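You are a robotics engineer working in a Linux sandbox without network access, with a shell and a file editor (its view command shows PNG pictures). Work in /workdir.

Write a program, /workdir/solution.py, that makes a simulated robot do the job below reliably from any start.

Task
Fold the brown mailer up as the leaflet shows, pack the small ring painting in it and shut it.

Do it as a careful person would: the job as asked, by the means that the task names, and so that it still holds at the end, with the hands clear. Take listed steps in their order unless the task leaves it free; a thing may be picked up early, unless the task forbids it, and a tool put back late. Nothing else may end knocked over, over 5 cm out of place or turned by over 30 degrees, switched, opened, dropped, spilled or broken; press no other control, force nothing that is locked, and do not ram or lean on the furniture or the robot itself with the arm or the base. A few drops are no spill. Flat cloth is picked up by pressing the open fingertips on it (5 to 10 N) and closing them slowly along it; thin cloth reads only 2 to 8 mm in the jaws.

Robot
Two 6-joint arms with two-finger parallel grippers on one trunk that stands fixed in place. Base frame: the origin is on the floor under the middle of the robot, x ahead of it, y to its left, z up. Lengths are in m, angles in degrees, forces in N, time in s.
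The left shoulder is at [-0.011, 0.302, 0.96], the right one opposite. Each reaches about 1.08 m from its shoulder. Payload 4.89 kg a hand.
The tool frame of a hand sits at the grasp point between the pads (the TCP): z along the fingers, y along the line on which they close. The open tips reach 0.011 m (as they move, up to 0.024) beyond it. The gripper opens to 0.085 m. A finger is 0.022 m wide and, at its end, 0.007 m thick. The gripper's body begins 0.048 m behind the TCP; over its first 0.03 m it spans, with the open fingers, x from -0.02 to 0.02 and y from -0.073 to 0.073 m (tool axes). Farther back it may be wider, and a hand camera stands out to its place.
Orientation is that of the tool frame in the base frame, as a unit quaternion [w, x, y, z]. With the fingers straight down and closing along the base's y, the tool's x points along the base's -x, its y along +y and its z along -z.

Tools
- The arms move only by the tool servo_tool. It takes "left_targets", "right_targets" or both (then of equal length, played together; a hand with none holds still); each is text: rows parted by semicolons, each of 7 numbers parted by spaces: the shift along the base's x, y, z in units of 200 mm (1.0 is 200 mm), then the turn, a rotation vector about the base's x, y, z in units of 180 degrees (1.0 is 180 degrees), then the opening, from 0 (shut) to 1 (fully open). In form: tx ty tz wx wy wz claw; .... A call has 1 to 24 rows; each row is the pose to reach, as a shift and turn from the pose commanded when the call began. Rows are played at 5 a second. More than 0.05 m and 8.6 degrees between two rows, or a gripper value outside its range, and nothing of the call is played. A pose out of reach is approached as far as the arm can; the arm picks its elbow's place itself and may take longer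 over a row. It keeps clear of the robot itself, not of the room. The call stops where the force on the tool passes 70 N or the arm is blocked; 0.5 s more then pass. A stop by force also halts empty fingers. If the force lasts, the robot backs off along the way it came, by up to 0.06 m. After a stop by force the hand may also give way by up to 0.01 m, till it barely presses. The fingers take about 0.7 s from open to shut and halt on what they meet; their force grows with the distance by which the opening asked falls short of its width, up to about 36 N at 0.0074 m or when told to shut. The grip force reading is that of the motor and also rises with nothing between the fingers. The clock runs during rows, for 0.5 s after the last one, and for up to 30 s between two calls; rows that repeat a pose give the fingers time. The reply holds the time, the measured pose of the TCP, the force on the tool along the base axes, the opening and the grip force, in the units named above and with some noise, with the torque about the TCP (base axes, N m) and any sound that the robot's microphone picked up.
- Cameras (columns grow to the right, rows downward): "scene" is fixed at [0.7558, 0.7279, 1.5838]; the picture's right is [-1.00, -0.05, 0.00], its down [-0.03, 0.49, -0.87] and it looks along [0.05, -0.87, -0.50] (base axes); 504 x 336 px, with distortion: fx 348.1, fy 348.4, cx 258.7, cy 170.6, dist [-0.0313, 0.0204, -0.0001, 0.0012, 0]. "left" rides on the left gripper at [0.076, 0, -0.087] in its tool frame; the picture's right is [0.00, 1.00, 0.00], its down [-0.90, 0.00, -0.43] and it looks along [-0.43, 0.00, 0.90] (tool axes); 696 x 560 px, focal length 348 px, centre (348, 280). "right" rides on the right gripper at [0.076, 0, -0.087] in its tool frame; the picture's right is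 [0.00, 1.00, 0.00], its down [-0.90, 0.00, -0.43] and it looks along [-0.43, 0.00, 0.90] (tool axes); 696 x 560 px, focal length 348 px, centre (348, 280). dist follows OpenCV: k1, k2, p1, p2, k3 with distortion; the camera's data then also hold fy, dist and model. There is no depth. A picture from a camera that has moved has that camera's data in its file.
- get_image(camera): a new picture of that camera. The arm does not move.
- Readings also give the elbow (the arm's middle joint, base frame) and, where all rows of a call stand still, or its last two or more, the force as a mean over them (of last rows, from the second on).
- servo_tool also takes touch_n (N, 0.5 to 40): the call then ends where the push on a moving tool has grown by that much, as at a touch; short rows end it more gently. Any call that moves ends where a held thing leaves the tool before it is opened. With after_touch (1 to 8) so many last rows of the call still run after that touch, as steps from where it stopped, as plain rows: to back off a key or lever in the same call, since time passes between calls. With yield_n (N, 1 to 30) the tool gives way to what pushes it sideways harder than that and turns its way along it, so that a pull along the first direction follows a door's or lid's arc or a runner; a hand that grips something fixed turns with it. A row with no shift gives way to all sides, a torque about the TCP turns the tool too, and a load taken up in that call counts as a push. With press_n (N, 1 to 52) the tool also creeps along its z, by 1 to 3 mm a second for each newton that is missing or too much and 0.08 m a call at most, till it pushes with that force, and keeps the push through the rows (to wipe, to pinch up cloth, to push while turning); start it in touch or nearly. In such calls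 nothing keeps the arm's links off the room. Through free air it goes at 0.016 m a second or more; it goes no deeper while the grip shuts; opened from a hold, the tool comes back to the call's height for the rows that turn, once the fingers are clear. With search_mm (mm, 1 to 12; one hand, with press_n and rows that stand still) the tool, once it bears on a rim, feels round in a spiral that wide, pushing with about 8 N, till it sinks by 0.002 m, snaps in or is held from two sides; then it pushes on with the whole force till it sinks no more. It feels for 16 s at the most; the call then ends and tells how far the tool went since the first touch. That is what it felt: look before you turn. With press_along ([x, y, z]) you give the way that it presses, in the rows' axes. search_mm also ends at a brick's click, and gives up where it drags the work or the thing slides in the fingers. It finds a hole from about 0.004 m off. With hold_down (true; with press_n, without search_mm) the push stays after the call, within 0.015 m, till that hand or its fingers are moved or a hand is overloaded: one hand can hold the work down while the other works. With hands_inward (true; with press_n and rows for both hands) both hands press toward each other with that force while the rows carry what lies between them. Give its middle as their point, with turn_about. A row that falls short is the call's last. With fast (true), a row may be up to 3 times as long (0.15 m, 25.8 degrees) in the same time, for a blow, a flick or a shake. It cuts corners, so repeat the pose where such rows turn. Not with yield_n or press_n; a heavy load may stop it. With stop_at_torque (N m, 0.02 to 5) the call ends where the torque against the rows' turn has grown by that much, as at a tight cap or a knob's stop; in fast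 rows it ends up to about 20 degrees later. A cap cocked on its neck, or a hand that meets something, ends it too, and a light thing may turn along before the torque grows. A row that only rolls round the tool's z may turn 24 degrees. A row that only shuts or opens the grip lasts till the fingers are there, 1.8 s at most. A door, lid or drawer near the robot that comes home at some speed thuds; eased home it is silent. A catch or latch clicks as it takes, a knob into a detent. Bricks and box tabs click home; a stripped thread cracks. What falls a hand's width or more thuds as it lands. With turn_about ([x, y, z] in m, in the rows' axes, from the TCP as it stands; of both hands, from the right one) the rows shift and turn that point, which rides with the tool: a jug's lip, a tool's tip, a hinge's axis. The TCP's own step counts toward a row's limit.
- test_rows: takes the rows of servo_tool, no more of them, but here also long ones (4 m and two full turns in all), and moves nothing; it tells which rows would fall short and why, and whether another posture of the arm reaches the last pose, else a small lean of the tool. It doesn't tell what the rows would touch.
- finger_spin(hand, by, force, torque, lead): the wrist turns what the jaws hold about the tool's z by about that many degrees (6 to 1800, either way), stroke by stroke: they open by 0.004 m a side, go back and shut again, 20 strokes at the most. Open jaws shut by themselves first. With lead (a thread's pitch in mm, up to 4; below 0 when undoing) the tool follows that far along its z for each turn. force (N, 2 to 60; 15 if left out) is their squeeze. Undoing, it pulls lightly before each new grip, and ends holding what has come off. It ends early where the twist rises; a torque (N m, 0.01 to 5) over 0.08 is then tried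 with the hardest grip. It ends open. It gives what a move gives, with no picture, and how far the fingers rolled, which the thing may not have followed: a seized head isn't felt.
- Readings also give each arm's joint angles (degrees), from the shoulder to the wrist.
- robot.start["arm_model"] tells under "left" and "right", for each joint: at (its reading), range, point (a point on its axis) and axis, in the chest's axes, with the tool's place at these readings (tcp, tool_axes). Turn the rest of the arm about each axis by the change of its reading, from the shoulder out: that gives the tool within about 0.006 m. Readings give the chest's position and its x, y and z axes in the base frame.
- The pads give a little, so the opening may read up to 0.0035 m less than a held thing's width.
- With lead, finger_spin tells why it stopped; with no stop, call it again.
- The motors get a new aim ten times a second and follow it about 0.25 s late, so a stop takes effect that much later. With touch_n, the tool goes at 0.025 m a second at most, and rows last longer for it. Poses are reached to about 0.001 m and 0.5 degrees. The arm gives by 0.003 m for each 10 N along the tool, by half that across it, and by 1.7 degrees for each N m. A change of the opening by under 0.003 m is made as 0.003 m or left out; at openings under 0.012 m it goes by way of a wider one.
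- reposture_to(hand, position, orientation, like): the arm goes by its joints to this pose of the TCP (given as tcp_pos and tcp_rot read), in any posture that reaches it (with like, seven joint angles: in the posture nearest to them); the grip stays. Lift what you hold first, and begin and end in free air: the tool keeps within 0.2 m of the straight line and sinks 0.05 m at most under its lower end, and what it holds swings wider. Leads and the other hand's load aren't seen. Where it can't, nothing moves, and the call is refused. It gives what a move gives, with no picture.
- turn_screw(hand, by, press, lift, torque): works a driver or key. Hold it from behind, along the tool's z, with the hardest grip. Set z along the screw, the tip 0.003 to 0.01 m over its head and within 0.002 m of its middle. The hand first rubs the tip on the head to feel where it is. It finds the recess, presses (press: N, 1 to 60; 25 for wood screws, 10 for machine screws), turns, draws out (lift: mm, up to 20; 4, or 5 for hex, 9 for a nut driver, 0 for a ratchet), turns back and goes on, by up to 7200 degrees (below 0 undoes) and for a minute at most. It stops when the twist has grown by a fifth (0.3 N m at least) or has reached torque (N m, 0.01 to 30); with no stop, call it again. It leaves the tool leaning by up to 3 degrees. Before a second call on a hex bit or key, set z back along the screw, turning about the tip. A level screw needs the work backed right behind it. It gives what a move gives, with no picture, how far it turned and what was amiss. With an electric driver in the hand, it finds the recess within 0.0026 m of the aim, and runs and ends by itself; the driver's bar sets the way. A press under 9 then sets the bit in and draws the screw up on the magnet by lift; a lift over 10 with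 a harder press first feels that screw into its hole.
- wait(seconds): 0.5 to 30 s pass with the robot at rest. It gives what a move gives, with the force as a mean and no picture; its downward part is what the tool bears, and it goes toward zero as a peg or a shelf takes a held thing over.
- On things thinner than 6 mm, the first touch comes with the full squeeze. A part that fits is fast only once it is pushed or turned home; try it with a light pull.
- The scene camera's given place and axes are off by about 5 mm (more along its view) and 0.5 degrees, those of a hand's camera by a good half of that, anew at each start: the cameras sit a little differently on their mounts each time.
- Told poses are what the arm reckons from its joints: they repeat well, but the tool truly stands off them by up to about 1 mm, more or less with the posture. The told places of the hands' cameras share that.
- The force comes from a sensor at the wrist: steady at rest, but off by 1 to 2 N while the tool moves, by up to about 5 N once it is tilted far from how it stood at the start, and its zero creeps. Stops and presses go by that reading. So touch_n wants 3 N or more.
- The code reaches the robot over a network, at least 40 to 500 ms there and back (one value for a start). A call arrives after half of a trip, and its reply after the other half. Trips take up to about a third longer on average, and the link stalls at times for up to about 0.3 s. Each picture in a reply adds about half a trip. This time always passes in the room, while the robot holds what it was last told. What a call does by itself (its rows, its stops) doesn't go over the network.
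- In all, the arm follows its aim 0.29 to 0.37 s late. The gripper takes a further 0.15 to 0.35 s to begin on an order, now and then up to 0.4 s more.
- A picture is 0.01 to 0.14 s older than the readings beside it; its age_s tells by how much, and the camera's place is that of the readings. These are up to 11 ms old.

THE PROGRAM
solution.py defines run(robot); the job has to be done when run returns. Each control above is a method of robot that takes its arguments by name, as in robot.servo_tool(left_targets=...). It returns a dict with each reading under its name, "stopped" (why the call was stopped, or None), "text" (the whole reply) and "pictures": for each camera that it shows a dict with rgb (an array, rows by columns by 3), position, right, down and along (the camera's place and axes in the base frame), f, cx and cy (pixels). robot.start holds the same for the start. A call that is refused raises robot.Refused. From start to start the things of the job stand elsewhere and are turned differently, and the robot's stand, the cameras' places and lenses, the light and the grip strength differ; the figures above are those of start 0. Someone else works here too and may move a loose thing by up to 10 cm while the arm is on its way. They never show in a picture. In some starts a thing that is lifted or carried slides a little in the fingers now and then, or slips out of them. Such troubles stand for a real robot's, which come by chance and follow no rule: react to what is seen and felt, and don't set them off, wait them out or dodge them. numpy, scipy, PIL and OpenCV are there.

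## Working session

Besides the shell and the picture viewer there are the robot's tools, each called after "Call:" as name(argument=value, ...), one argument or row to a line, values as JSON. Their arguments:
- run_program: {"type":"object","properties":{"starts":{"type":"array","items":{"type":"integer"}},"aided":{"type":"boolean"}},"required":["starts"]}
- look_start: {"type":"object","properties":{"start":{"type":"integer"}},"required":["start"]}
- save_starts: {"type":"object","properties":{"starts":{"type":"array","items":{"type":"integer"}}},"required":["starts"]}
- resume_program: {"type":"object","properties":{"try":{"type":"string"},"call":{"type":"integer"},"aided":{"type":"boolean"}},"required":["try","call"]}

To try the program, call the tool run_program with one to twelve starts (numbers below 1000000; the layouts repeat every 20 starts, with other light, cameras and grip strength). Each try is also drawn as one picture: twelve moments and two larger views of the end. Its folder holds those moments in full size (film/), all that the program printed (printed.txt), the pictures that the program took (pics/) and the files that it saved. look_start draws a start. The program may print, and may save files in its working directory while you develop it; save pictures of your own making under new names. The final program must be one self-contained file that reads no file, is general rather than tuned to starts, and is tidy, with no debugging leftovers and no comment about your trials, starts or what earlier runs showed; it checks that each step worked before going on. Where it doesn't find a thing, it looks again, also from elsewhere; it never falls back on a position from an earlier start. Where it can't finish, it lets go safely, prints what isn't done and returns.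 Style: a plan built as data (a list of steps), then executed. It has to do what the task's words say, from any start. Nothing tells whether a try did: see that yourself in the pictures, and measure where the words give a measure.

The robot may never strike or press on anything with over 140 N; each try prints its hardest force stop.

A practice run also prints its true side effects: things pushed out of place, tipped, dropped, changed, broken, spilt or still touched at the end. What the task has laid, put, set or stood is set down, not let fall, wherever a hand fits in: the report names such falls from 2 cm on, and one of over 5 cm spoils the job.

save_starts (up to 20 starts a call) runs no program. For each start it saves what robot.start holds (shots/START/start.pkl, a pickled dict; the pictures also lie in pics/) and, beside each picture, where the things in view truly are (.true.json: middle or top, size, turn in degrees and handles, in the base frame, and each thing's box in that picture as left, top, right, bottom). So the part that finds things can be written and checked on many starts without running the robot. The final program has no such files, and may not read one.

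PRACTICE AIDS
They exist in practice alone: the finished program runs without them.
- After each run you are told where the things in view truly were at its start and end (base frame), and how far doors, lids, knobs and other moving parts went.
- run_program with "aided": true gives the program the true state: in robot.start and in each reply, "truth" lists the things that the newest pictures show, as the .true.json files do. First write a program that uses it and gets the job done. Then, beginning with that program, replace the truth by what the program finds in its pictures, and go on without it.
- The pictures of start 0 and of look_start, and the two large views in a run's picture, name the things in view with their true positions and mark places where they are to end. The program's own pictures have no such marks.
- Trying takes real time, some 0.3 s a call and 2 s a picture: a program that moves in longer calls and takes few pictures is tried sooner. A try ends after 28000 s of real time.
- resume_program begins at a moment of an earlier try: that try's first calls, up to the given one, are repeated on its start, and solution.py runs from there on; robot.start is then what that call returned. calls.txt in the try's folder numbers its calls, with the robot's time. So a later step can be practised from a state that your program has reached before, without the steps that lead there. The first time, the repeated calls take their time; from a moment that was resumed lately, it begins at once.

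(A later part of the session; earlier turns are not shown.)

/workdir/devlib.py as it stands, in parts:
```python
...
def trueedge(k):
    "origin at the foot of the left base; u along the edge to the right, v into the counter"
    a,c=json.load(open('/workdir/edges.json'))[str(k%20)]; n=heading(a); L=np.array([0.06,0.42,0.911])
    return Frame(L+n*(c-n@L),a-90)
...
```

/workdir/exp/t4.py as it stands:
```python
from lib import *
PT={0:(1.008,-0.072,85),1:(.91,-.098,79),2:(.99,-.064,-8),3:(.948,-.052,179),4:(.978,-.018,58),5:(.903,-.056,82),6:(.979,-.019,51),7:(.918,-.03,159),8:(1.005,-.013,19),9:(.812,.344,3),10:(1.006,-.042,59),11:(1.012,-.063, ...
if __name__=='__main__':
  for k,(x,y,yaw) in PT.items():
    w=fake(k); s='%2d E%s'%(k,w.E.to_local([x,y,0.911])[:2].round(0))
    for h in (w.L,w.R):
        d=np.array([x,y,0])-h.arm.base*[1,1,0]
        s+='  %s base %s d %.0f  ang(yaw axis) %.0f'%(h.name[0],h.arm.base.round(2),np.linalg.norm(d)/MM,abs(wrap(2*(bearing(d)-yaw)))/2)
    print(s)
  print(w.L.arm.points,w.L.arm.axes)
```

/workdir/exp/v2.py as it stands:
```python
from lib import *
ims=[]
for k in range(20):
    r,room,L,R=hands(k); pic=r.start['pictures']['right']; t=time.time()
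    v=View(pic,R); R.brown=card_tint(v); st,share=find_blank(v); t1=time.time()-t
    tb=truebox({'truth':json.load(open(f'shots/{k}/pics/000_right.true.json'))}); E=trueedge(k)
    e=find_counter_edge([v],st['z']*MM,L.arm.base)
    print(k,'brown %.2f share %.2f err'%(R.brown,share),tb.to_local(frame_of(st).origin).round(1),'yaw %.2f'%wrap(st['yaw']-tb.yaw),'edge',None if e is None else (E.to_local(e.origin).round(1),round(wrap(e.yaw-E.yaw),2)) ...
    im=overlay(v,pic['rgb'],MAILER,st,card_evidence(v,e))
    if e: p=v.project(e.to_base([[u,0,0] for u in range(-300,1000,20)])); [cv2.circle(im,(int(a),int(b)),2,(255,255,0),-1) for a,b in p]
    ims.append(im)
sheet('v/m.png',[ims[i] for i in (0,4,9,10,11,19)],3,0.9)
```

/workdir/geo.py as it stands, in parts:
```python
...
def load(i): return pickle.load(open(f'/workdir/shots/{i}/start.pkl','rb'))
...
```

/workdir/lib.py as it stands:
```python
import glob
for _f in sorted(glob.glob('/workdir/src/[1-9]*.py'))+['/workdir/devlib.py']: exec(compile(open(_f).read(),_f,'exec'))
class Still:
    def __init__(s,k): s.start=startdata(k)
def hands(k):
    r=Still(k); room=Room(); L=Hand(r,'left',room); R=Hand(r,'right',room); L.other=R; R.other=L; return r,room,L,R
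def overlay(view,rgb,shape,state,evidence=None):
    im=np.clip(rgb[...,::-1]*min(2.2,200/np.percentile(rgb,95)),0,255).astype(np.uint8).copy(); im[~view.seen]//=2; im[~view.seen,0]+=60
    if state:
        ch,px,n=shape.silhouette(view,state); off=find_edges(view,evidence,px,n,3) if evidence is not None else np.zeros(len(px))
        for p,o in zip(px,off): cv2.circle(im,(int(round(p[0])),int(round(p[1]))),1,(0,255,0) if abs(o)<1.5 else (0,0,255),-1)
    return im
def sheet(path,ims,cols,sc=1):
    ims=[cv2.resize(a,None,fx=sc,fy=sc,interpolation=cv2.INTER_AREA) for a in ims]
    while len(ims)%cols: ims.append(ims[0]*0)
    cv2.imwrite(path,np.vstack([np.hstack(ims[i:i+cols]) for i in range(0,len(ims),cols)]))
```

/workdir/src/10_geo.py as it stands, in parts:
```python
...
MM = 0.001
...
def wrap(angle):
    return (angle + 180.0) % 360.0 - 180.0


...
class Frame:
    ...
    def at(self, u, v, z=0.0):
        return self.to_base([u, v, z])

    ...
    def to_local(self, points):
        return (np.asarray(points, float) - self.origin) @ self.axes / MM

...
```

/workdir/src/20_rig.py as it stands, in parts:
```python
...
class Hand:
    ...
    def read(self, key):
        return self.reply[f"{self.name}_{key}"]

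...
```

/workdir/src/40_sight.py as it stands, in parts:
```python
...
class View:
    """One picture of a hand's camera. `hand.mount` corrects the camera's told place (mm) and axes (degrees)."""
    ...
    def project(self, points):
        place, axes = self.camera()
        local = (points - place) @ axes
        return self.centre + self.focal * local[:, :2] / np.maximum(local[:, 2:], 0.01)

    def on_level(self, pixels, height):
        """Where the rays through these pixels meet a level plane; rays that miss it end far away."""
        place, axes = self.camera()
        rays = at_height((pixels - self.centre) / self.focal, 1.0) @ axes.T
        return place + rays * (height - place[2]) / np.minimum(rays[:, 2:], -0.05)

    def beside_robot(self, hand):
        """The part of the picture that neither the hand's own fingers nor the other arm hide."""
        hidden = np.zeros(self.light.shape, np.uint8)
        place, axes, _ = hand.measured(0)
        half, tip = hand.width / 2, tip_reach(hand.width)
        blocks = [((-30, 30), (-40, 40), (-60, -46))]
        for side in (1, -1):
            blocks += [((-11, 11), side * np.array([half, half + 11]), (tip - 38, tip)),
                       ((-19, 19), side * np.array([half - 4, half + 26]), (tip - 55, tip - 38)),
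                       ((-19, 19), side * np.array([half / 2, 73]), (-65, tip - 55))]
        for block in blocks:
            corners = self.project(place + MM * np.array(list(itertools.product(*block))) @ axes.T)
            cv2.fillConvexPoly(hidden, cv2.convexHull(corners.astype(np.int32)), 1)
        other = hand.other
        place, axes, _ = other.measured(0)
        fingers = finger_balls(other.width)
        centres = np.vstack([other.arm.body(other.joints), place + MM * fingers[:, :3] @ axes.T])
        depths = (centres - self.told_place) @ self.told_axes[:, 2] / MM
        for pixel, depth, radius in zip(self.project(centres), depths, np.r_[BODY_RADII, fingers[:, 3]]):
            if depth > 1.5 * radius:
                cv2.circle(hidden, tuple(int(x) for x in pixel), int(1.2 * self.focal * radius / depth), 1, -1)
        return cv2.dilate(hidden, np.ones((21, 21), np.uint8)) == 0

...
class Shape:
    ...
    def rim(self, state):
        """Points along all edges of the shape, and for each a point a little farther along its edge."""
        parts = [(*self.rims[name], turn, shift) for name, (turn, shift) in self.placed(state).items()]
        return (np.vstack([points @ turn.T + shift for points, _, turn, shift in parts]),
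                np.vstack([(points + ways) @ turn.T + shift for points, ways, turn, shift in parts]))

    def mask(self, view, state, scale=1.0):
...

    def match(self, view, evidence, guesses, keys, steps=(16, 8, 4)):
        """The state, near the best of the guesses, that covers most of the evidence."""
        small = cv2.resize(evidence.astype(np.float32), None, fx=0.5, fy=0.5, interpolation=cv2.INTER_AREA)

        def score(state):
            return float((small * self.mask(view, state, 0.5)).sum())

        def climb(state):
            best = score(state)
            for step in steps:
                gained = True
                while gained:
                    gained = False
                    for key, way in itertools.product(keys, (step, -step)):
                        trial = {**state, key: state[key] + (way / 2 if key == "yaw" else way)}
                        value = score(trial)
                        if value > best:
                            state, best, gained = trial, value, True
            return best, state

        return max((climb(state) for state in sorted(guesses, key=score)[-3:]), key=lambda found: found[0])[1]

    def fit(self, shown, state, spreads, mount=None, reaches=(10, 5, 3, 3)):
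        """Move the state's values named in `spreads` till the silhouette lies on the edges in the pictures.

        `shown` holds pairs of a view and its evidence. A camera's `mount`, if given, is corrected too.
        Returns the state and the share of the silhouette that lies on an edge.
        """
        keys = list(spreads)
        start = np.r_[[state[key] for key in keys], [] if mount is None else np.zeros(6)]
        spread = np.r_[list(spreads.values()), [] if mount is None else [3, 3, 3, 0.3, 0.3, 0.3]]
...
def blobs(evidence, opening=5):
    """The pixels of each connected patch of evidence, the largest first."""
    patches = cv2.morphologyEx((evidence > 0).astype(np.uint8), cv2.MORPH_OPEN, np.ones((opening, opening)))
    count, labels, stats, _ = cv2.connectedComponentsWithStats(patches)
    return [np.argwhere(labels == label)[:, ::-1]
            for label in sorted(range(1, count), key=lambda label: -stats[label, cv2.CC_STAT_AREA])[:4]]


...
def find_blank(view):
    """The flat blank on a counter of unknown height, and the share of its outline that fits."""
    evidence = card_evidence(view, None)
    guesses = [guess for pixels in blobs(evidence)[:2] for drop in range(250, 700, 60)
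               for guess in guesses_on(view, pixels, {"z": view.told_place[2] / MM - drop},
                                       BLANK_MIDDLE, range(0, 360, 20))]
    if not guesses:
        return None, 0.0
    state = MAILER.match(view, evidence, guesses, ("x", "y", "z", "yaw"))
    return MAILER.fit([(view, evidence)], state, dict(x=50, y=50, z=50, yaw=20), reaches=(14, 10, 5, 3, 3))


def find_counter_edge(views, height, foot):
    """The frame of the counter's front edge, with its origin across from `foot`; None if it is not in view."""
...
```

View /workdir/start0/pics/000_scene.png

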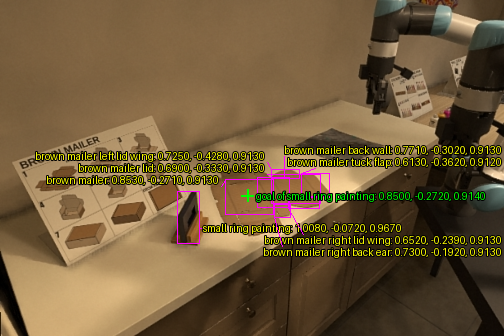

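```bash
cd /workdir && ls v | head -80; ls runs/058_start2; cat runs/058_start2/printed.txt | tail -30; wc -l runs/058_start2/calls.txt; tail -3 runs/058_start2/calls.txt; cat coll.py
```

```text
a.png
all_left.png
all_right.png
all_scene.png
chroma.png
leaf.png
m.png
m1.png
o002.png
o004.png
o007.png
ortho.png
scenes0.png
scenes1.png
calls.txt
film
film.png
pics
printed.txt
solution.py
box [72.  95.4  0. ] rel 59.6 L lid wing 83, R lid wing 84, tuck flap 54 ([0.638, -0.271, 0.912], -76.0, 0)
at         t476 r tip [  0.1  73.1 179.2] w69.9 F [1.6 0.1 0.2] L lid wing 83, R lid wing 84, tuck flap 54 ([0.638, -0.271, 0.912], -76.0, 0)  
roof       t478 r tip [  0.   37.1 162.9] w69.9 F [2.4 1.2 0.6] L lid wing 83, lid 11, R lid wing 84, tuck flap 62 ([0.638, -0.271, 0.913], -76.0, 0)  
roof       t480 r tip [  0.1  12.6 144.7] w62.5 F [3.  1.3 1.5] L lid wing 83, lid 19, R lid wing 84, tuck flap 74 ([0.638, -0.271, 0.912], -76.0, 0)  
roof       t482 r tip [  0.1  10.3 139.2] w57.3 F [ 3.  -0.   3.2] L lid wing 83, lid 20, R lid wing 84, tuck flap 88 ([0.638, -0.271, 0.912], -76.0, 0)  
roof       t483 r tip [ -0.2  10.2 135.9] w48.8 F [ 2.8 -0.9  3.6] L lid wing 83, lid 21, R lid wing 84, tuck flap 102 ([0.637, -0.271, 0.912], -76.0, 0)  
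roof       t485 r tip [ -0.1  11.4 132.3] w43.3 F [ 2.8 -1.5  4.4] L lid wing 83, lid 22, R lid wing 84, tuck flap 116 ([0.637, -0.271, 0.912], -76.0, 0)  
roof       t488 r tip [ -0.  -10.3 111.6] w42.9 F [ 1.6 -1.2  3.2] L lid wing 85, lid 39, R lid wing 85, tuck flap 122 ([0.635, -0.271, 0.912], -76.0, 0)  
roof       t490 r tip [ -0.  -25.3  84. ] w43.3 F [-0.9 -1.3  3.7] L lid wing 88, lid 59, R lid wing 88, tuck flap 122 ([0.635, -0.271, 0.912], -76.0, 0)  
roof       t491 r tip [  0.1 -28.9  65.1] w43.7 F [-1.  -1.   2.7] L lid wing 88, lid 73, R lid wing 88, tuck flap 120 ([0.637, -0.271, 0.912], -76.0, 0)  
roof       t493 r tip [  0.2 -36.4  70.6] w54.4 F [ 0.5 -0.4  2.6] L lid wing 88, lid 73, R lid wing 88, tuck flap 101 ([0.637, -0.271, 0.912], -76.0, 0)  
roof       t495 r tip [ -0.3 -45.2  72.7] w70.3 F [ 0.7 -0.4 -0.1] L lid wing 88, lid 75, R lid wing 88, tuck flap 100 ([0.635, -0.271, 0.912], -76.0, 0)  
touch      t496 r tip [ -0.1 -46.3  54.4] w71.0 F [ 0.7 -0.6  3.5] L lid wing 89, lid 89, R lid wing 89, tuck flap 90 ([0.635, -0.271, 0.912], -76.0, 0)  
press      t499 r tip [  0.  -44.5  50.8] w73.6 F [0.9 2.1 9.8] L lid wing 89, lid 91, R lid wing 89, tuck flap 89 ([0.635, -0.271, 0.912], -76.0, 0)  
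up         t500 r tip [ -0.1 -47.1  52.8] w70.7 F [ 0.9 -1.4  1.8] L lid wing 89, lid 91, R lid wing 89, tuck flap 89 ([0.635, -0.271, 0.912], -76.0, 0)  
up         t502 r tip [ -0.  -47.  111.9] w70.3 F [ 1.  -0.6 -0.6] L lid wing 89, lid 91, R lid wing 89, tuck flap 89 ([0.635, -0.271, 0.912], -76.0, 0)  
box [74.2 93.8  0. ] rel 59.5 L lid wing 89, lid 91, R lid wing 89, tuck flap 89 ([0.635, -0.271, 0.912], -76.0, 0)
box [74.2 93.8  0. ] rel 59.5 L lid wing 89, lid 91, R lid wing 89, tuck flap 89 ([0.635, -0.271, 0.912], -76.0, 0)
261 runs/058_start2/calls.txt
259 505.2 s wait
260 505.5 s get_image
261 505.8 s get_image
from lib import *
def gboxes(w):
    t=tip_reach(w); h=w/2; k=61+12*w/85; B=[]
    for s in (1,-1):
        for nm,x,y0,y1,z0,z1 in [('tip',11,h,h+7,t-19,t),('holder',11,h,h+12.5,t-38,t-19),('kn1',15,h,h+20,t-42,t-34),('kn2',19.5,h*0.8,h+30,t-56,t-42),('kn3',19.5,h*0.5,(h+30+k)/2,-52,t-56),('kn4',19.5,0,k,-78,-52),('kn5',19.5,0,50,-95,-78)]:
            B.append((nm,np.array([-x,min(s*y0,s*y1),min(z0,z1)]),np.array([x,max(s*y0,s*y1),max(z0,z1)])))
    B+=[('palm',np.array([-30,-30,-100]),np.array([30,30,-48])),('body',np.array([-35,-35,-220]),np.array([35,35,-95])),('cam',np.array([35,-22,-115]),np.array([94,22,-81])),('box2',np.array([-57,-20,-135]),np.array([-35,20,-95]))]
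    return B
def card(angles,step=4):
    out={}
    for n,(R,t) in fold(angles).items():
        poly=np.array(PANELS[n][3],np.float32); lo,hi=poly.min(0),poly.max(0)
        g=[(u,v) for u in np.arange(lo[0],hi[0],step) for v in np.arange(lo[1],hi[1],step) if cv2.pointPolygonTest(poly,(float(u),float(v)),False)>=0]
        for a,b in zip(poly,np.roll(poly,-1,0)):
            g+=[tuple(a+(b-a)*s) for s in np.linspace(0,1,int(np.linalg.norm(b-a)/2)+2)]
        g=np.array(g); out[n]=np.c_[g,np.full(len(g),1.5)]@R.T+t
    return out
def gaps(box,pose,C,below=6,skip=()):
    res=[]
    for n,P in C.items():
        if n in skip: continue
        q=(box.to_base(P)-pose[0])@pose[1]/MM; best=(1e9,'')
        for nm,lo,hi in gboxes(pose[2]):
            d=np.maximum(lo-q,q-hi); dist=np.linalg.norm(np.maximum(d,0),axis=1)+np.minimum(d.max(1),0)-1.5
            best=min(best,(dist.min(),nm))
        if best[0]<below: res.append('%s/%s %.0f'%(n if isinstance(n,str) else n[0]+'%+d'%n[1],best[1],best[0]))
    return res
```

View /workdir/v/leaf.png

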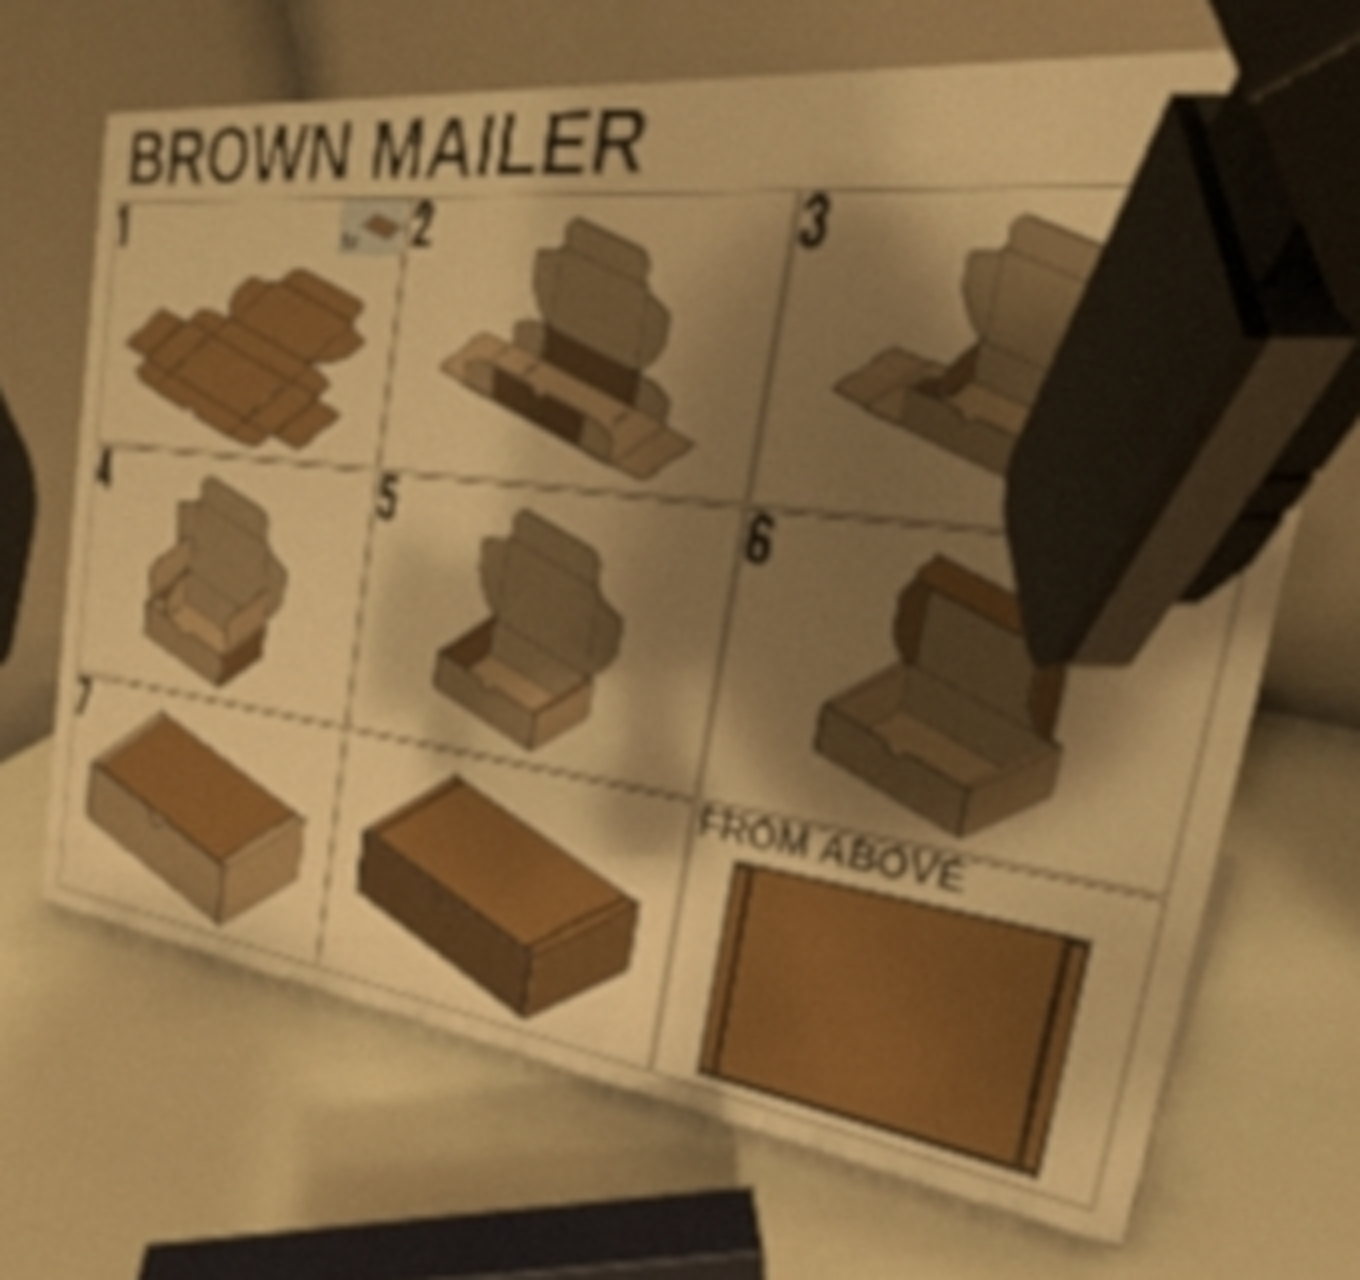

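View /workdir/runs/058_start2/film.png

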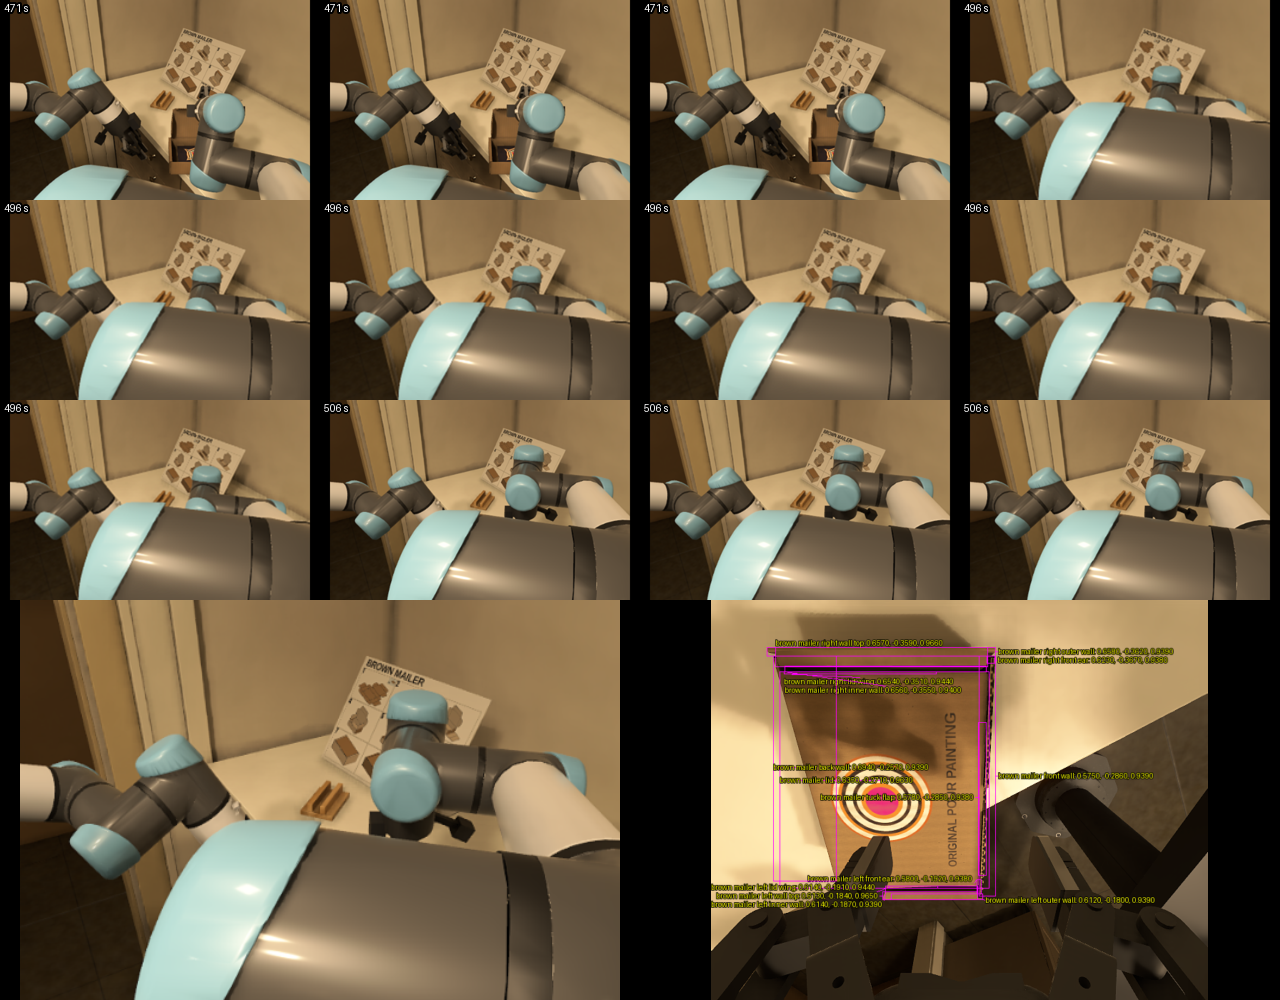

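```bash
cd /workdir && cat > exp/v3.py <<'EOF'
from lib import *
ims=[]
for k in (0,4,9,10,11,19):
    r,room,L,R=hands(k); pic=r.start['pictures']['right']
    v=View(pic,R); ims.append(overlay(v,pic['rgb'],MAILER,None))
sheet('v/m.png',ims,3,0.7)
EOF
./py exp/v3.py; ./py exp/t4.py 2>&1 | tail -3
```

```text
    w=fake(k); s='%2d E%s'%(k,w.E.to_local([x,y,0.911])[:2].round(0))
      ^^^^
NameError: name 'fake' is not defined
```

View /workdir/v/m.png

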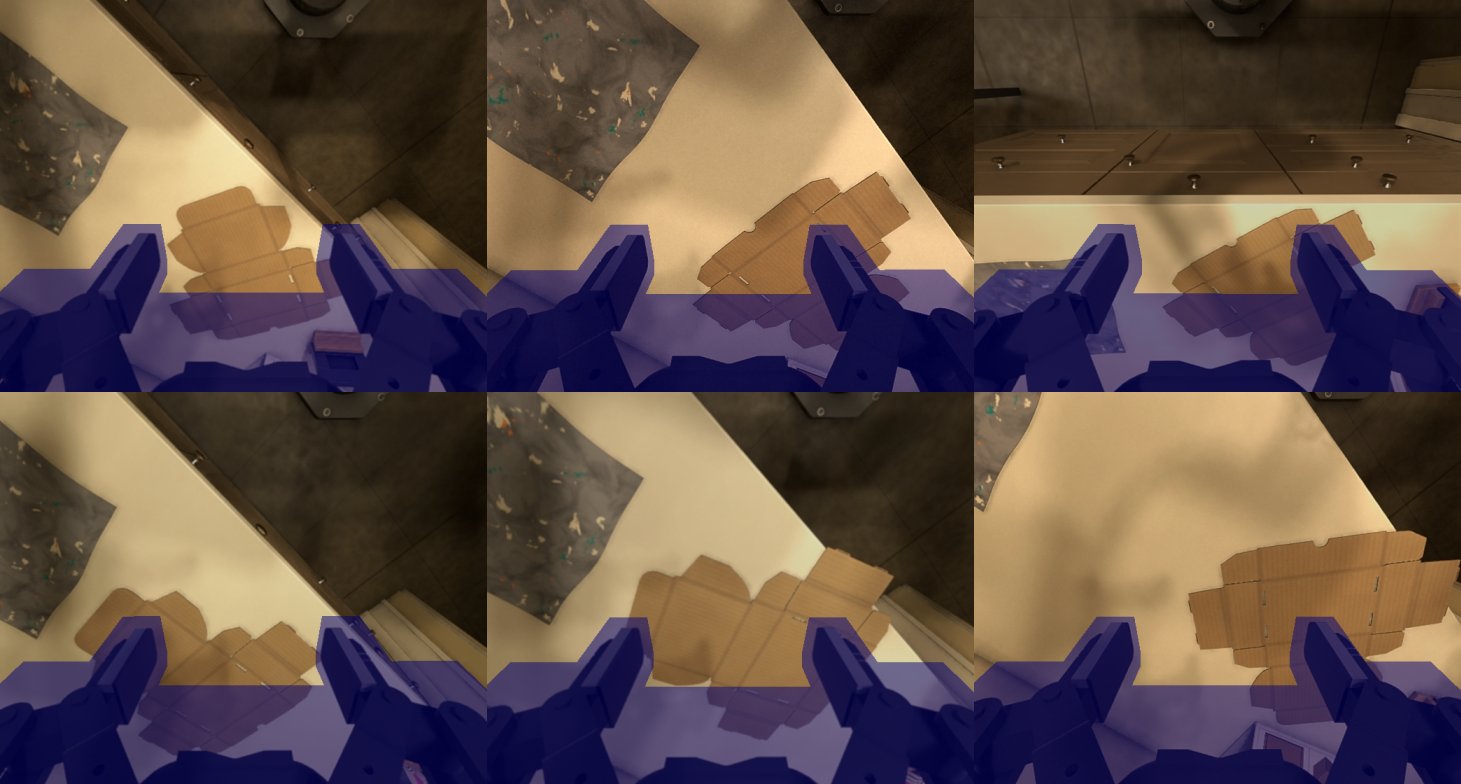

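```bash
cd /workdir && python3 - <<'EOF'
p='src/40_sight.py'; s=open(p).read()
s=s.replace("""        blocks = [((-30, 30), (-40, 40), (-60, -46))]
        for side in (1, -1):
            blocks += [((-11, 11), side * np.array([half, half + 11]), (tip - 38, tip)),
                       ((-19, 19), side * np.array([half - 4, half + 26]), (tip - 55, tip - 38)),
                       ((-19, 19), side * np.array([half / 2, 73]), (-65, tip - 55))]
""","""        blocks = [((-19, 19), (-24, 24), (-65, -53))]
        for side in (1, -1):
            blocks += [((-11, 11), side * np.array([half, half + 8]), (tip - 20, tip)),
                       ((-11, 11), side * np.array([half, half + 13]), (tip - 46, tip - 20)),
                       ((-16, 16), side * np.array([0.8 * half, half + 30]), (-65, tip - 46)),
                       ((-19, 19), side * np.array([0.55 * half, half + 30]), (-65, tip - 58))]
""").replace("np.ones((21, 21), np.uint8)) == 0","np.ones((17, 17), np.uint8)) == 0")
old=s[s.index("    def match(self"):s.index("    def fit(self")]
new='''    def match(self, view, evidence, guesses, keys):
        """The state, near the best of the guesses, that covers most of the evidence."""
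        half, quarter = (cv2.resize(evidence.astype(np.float32), None, fx=scale, fy=scale,
                                    interpolation=cv2.INTER_AREA) for scale in (0.5, 0.25))

        def score(state):
            return float((half * self.mask(view, state, 0.5)).sum())

        def slide(state):
            covered = cv2.matchTemplate(np.pad(quarter, 30), self.mask(view, state, 0.25).astype(np.float32),
                                        cv2.TM_CCORR)
            middle = self.rim(state)[0].mean(axis=0)
            pixel = view.project(middle[None]) + 4 * (np.array(cv2.minMaxLoc(covered)[3]) - 30)
            shift = (view.on_level(pixel, middle[2])[0] - middle) / MM
            return {**state, "x": state["x"] + shift[0], "y": state["y"] + shift[1]}

        def climb(state):
            best = score(state)
            for step in (16, 8, 4):
                gained = True
                while gained:
                    gained = False
                    for key, way in itertools.product(keys, (step, -step)):
                        trial = {**state, key: state[key] + (way / 2 if key == "yaw" else way)}
                        value = score(trial)
                        if value > best:
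                            state, best, gained = trial, value, True
            return state

        return max(map(climb, sorted(map(slide, guesses), key=score)[-4:]), key=score)

'''
s=s.replace(old,new)
s=s.replace("for pixels in blobs(evidence)[:2] for drop in range(250, 700, 60)","for pixels in blobs(evidence)[:1] for drop in range(250, 650, 50)").replace("range(0, 360, 20))]","range(0, 360, 15))]")
open(p,'w').write(s)
EOF
./py exp/v2.py
```

```text
0 brown 0.87 share 0.99 err [ 1.7  0.8 -0. ] yaw -0.25 edge (array([-5.5, 19.8, -0. ]), np.float64(0.38)) 1.5s 1.5s
1 brown 0.92 share 0.99 err [ 3.9 -0.2  1.5] yaw 0.64 edge (array([-4.8,  8. ,  1.5]), np.float64(0.34)) 1.0s 1.1s
2 brown 0.85 share 0.98 err [-1.8 -1.5  0.4] yaw -0.19 edge (array([-8. , 19.9,  0.4]), np.float64(0.56)) 1.2s 1.3s
3 brown 0.84 share 0.96 err [-0.1 -2.7  3.6] yaw -0.43 edge (array([ 3.9, 23.9,  3.6]), np.float64(-0.27)) 1.0s 1.1s
4 brown 0.88 share 0.92 err [ 0.6  0.8 -3.9] yaw -0.31 edge (array([ 1.8, 22.5, -3.9]), np.float64(-0.11)) 1.1s 1.1s
5 brown 0.89 share 0.99 err [-0.9  0.7 -5. ] yaw -0.23 edge (array([ 0.1, 28.1, -5. ]), np.float64(-0.01)) 1.0s 1.0s
6 brown 0.88 share 0.98 err [-2.4  0.2  4.8] yaw 0.04 edge (array([-2.9, 22.5,  4.8]), np.float64(0.2)) 1.2s 1.3s
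7 brown 0.92 share 0.98 err [ 3.  -0.9  6.3] yaw -0.14 edge (array([-7.8,  8. ,  6.3]), np.float64(0.55)) 1.2s 1.3s
8 brown 0.82 share 0.95 err [3.6 0.1 1.1] yaw -0.49 edge (array([-1.6,  2.1,  1.1]), np.float64(0.12)) 0.9s 1.0s
9 brown 0.89 share 0.88 err [ 1.7 -3.6 -0.1] yaw 0.01 edge (array([ -6.7, -25.1,  -0.1]), np.float64(0.76)) 1.0s 1.0s
10 brown 0.82 share 0.97 err [-1.8 -0.3 -3.6] yaw 0.08 edge (array([-1. , 20.2, -3.6]), np.float64(0.07)) 1.0s 1.0s
11 brown 0.78 share 0.93 err [ 2.9  1.4 -2. ] yaw -0.01 edge (array([-1.4, 14.7, -2. ]), np.float64(0.11)) 1.0s 1.0s
12 brown 0.84 share 0.97 err [ 5.4 -0.4  2.8] yaw -0.00 edge (array([1.1, 1.3, 2.8]), np.float64(-0.07)) 1.0s 1.0s
13 brown 0.78 share 0.96 err [-0.7 -1.3  2.7] yaw 0.49 edge (array([-0.4,  9.1,  2.7]), np.float64(0.02)) 1.0s 1.0s
14 brown 0.85 share 0.95 err [-1.5 -1.3 -0.8] yaw -0.13 edge (array([-4. , 10.8, -0.8]), np.float64(0.27)) 1.2s 1.2s
15 brown 0.80 share 0.97 err [ 1.   0.2 -5.2] yaw 0.03 edge (array([-4. , -2.2, -5.2]), np.float64(0.29)) 1.1s 1.2s
16 brown 0.85 share 0.91 err [-4.9  1.3  4.2] yaw 0.01 edge (array([-2.5, 33.3,  4.2]), np.float64(0.17)) 1.1s 1.1s
17 brown 0.82 share 0.96 err [-0.5 -0.4  0.1] yaw 0.07 edge (array([ 2.2, 12.9,  0.1]), np.float64(-0.16)) 0.9s 0.9s
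18 brown 0.90 share 0.94 err [ 3.3  3.2 -2.1] yaw 0.16 edge (array([-7.2, 30.9, -2.1]), np.float64(0.49)) 1.0s 1.0s
19 brown 0.91 share 0.90 err [-3.7 -5.6  0.6] yaw 0.21 edge (array([-6. , 13.4,  0.6]), np.float64(0.41)) 1.0s 1.1s
```

View /workdir/v/m.png

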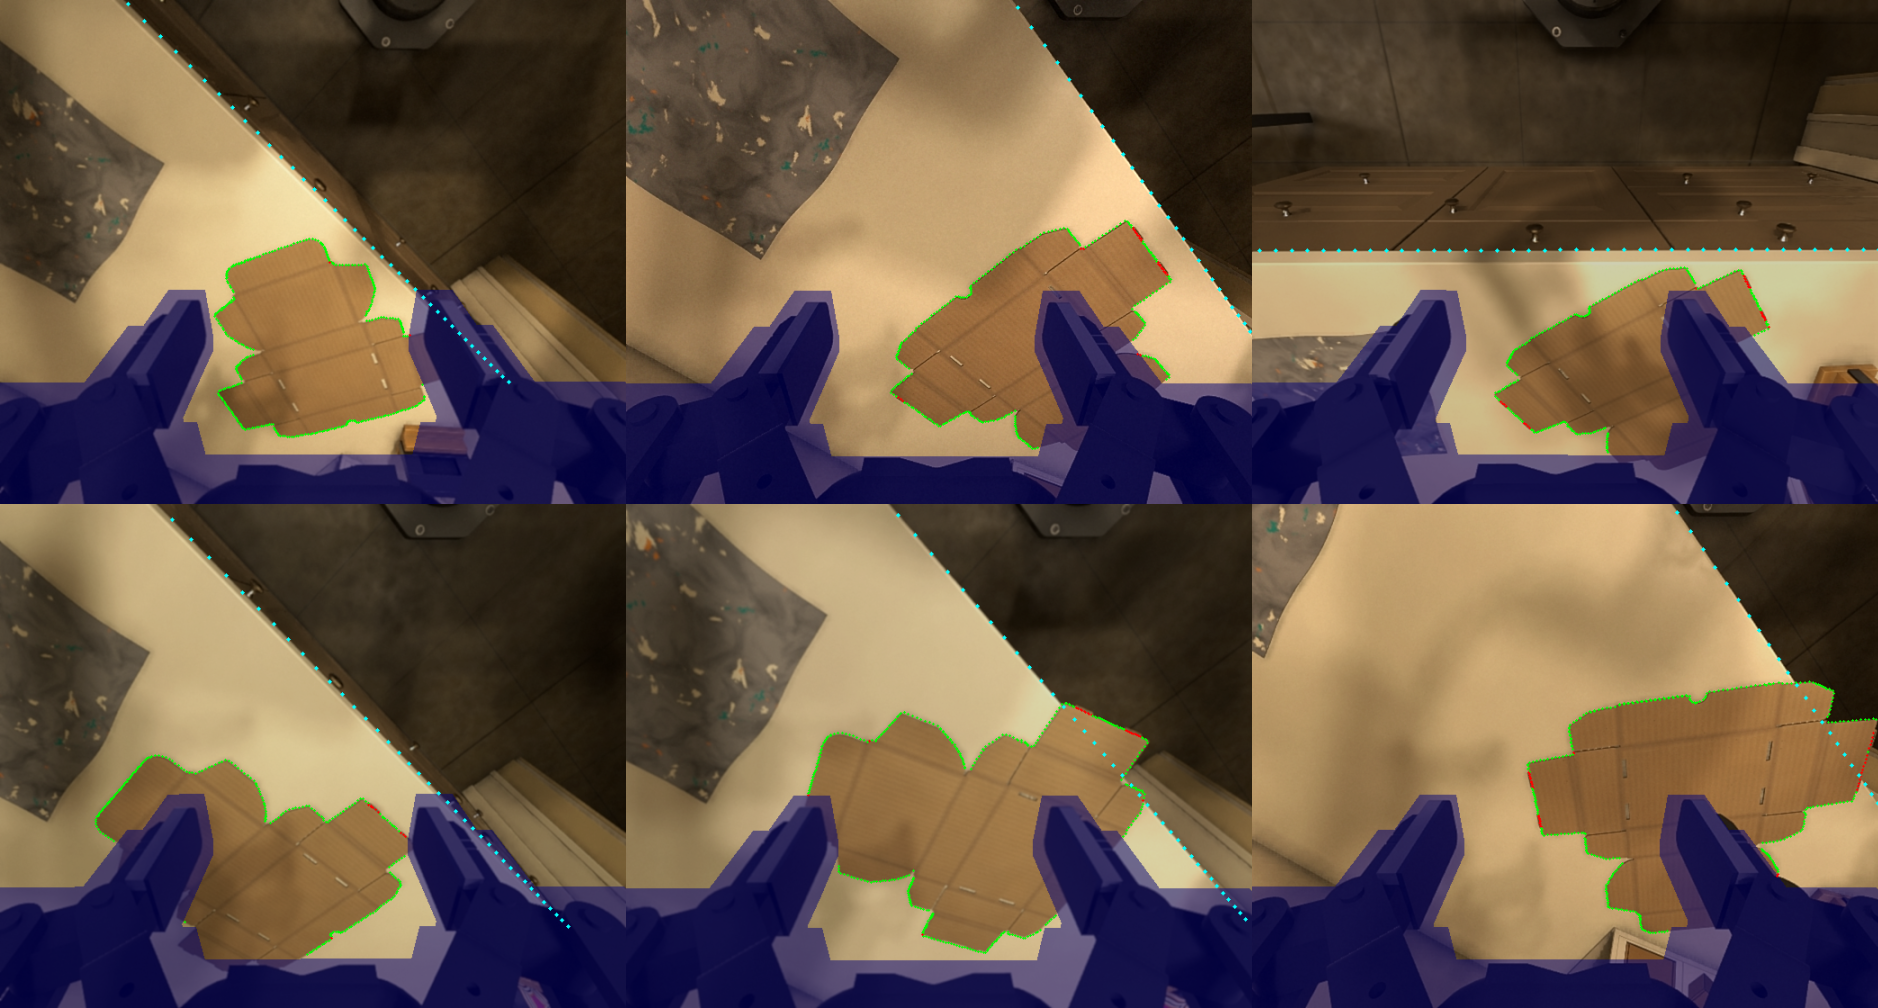

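```bash
cd /workdir && cat edge0.py; cat edges.json; ls runs/058_start2/pics runs/05[2-7]_start2/pics | head -60; cat runs/058_start2/pics/*right.json | head -c 900
```

```text
from geo import *
from scipy.ndimage import map_coordinates, gaussian_filter
out={}
ims=[]
for i in range(20):
    d=load(i); th=truth(i); m=np.array(th['brown mailer']['centre'][:2])
    best=None
    p=d['pictures']['right']; g=gaussian_filter(np.log(p['rgb'].astype(float).mean(2)+10),1)
    ps=d['pictures']['scene']; gs=gaussian_filter(np.log(ps['rgb'].astype(float).mean(2)+10),0.7)
    for a in np.arange(-60,15,0.5):
        n=np.array([np.cos(np.radians(a)),np.sin(np.radians(a))]); t=np.array([-n[1],n[0]])
        off=np.arange(-0.4,0.0,0.002); s=np.arange(-0.5,0.5,0.01)
        P=m+off[:,None,None]*n+s[None,:,None]*t; P=np.concatenate([P,np.full(P.shape[:2]+(1,),0.911)],-1)
        uv=project(ps,P); v=map_coordinates(gs,[uv[...,1],uv[...,0]],order=1,cval=np.nan)
        dv=np.nan_to_num(np.clip(v[4:]-v[:-4],-0.4,0.4)).mean(1)
        k=dv.argmax()
        if best is None or dv[k]>best[0]: best=(dv[k],a,n@m+off[k+2],n,t)
    _,a,c,n,t=best
    L=np.array([0.06,0.42]);R=np.array([0.06,-0.42]); pa=np.array(th['small ring painting']['centre'][:2])
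    cl=th.get('grey wiping cloth')
    f=lambda x:np.round([t@(x-L),n@x-c],3)
    print(i,'ang',a,'dL %.3f dR %.3f aR %.2f'%(c-n@L,c-n@R,t@(R-L)),'mailer',f(m),round((th['brown mailer']['yaw']+90-a+180)%360-180),'paint',f(pa),'cloth',f(np.array(cl['centre'][:2])) if cl else None)
    out[i]=(a,c)
json.dump(out,open('edges.json','w'))
{"0": [-45.5, 0.5431664741685561], "1": [-45.0, 0.5645037508062177], "2": [-45.5, 0.5448657870987977], "3": [-45.0, 0.5487428201558688], "4": [-45.0, 0.5534154390516491], "5": [-45.0, 0.5469474016201136], "6": [-45.5, 0.5422731429886308], "7": [-45.5, 0.5572557074748428], "8": [-45.0, 0.5679560235914652], "9": [-0.5, 0.5749803592183061], "10": [-45.0, 0.6013185053257288], "11": [-45.0, 0.557047906683502], "12": [-45.0, 0.5674326829943522], "13": [-45.0, 0.5613738084913065], "14": [-45.0, 0.5604204896855325], "15": [-45.0, 0.5697550134646885], "16": [-45.0, 0.5395748186180831], "17": [-45.0, 0.5536301217836608], "18": [-45.5, 0.5419702638891349], "19": [-45.0, 0.554905771059771]}runs/052_start2/pics:
258_right.json
258_right.png
259_right.json
259_right.png
266_right.json
266_right.png
277_left.json
277_left.png
289_right.json
289_right.png

runs/053_start2/pics:
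290_right.json
290_right.png
291_right.json
291_right.png
298_left.json
298_left.png
306_left.json
306_left.png
310_left.json
310_left.png
311_right.json
311_right.png

runs/054_start2/pics:
291_right.json
291_right.png
292_right.json
292_right.png
299_left.json
299_left.png
307_left.json
307_left.png
311_left.json
311_left.png

runs/055_start2/pics:
291_right.json
291_right.png
292_right.json
292_right.png
300_left.json
300_left.png
308_left.json
308_left.png

runs/056_start2/pics:
309_left.json
309_left.png
310_left.json
310_left.png
322_left.json
322_left.png
323_right.json
323_right.png

runs/057_start2/pics:
310_left.json
{"position": [0.6103, -0.3569, 1.1266], "right": [-0.9707, -0.2405, 0.002], "down": [-0.2165, 0.8773, 0.4283], "along": [-0.1048, 0.4153, -0.9036], "f": 347.5, "cx": 348.0, "cy": 280.0, "age_s": 0.083}
```

```bash
cd /workdir && cat > exp/v4.py <<'EOF'
from lib import *
from PIL import Image
r,room,L,R=hands(2); E=trueedge(2); R.brown=0.85
class Far(Hand): pass
for f in sorted(glob.glob('runs/05[0-8]_start2/pics/*right.json')+glob.glob('runs/04*_start2/pics/*right.json')):
    pic=json.load(open(f)); pic['rgb']=np.array(Image.open(f[:-4]+'png').convert('RGB'))
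    View.beside_robot=lambda s,h: np.indices(s.light.shape)[0]<330
    v=View(pic,R); cam=E.to_local(pic['position'])
    e=find_counter_edge([v],0.911,L.arm.base)
    if e and abs(wrap(e.yaw-E.yaw))<3: print(f[5:30],cam.round(0),'n at u=50: %.1f'%(-e.to_local(E.at(50,0))[1]),round(wrap(e.yaw-E.yaw),2))
EOF
./py exp/v4.py | awk 'NR%2==0' | head -30
```

```text
043_start2/pics/180_right [ 61.  14. 225.] n at u=50: 25.8 0.65
046_start2/pics/181_right [ 61.  14. 225.] n at u=50: 25.8 0.62
049_start2/pics/217_right [136. 147. 224.] n at u=50: 26.0 0.56
050_start2/pics/241_right [-17. 146. 151.] n at u=50: 146.6 0.03
050_start2/pics/245_right [-17. 178. 149.] n at u=50: 130.9 0.15
050_start2/pics/249_right [-17. 200. 133.] n at u=50: 111.5 0.12
050_start2/pics/256_right [-17. 206. 246.] n at u=50: 30.3 0.41
051_start2/pics/258_right [-17. 205. 246.] n at u=50: 30.1 0.42
052_start2/pics/258_right [-17. 205. 246.] n at u=50: 30.0 0.42
052_start2/pics/266_right [163. 129. 224.] n at u=50: 26.4 0.58
053_start2/pics/290_right [ 82. 234. 348.] n at u=50: 26.2 0.53
054_start2/pics/291_right [ 82. 234. 348.] n at u=50: 26.2 0.53
055_start2/pics/291_right [ 82. 234. 348.] n at u=50: 26.2 0.53
058_start2/pics/330_right [152. 137. 216.] n at u=50: 26.5 0.58
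```

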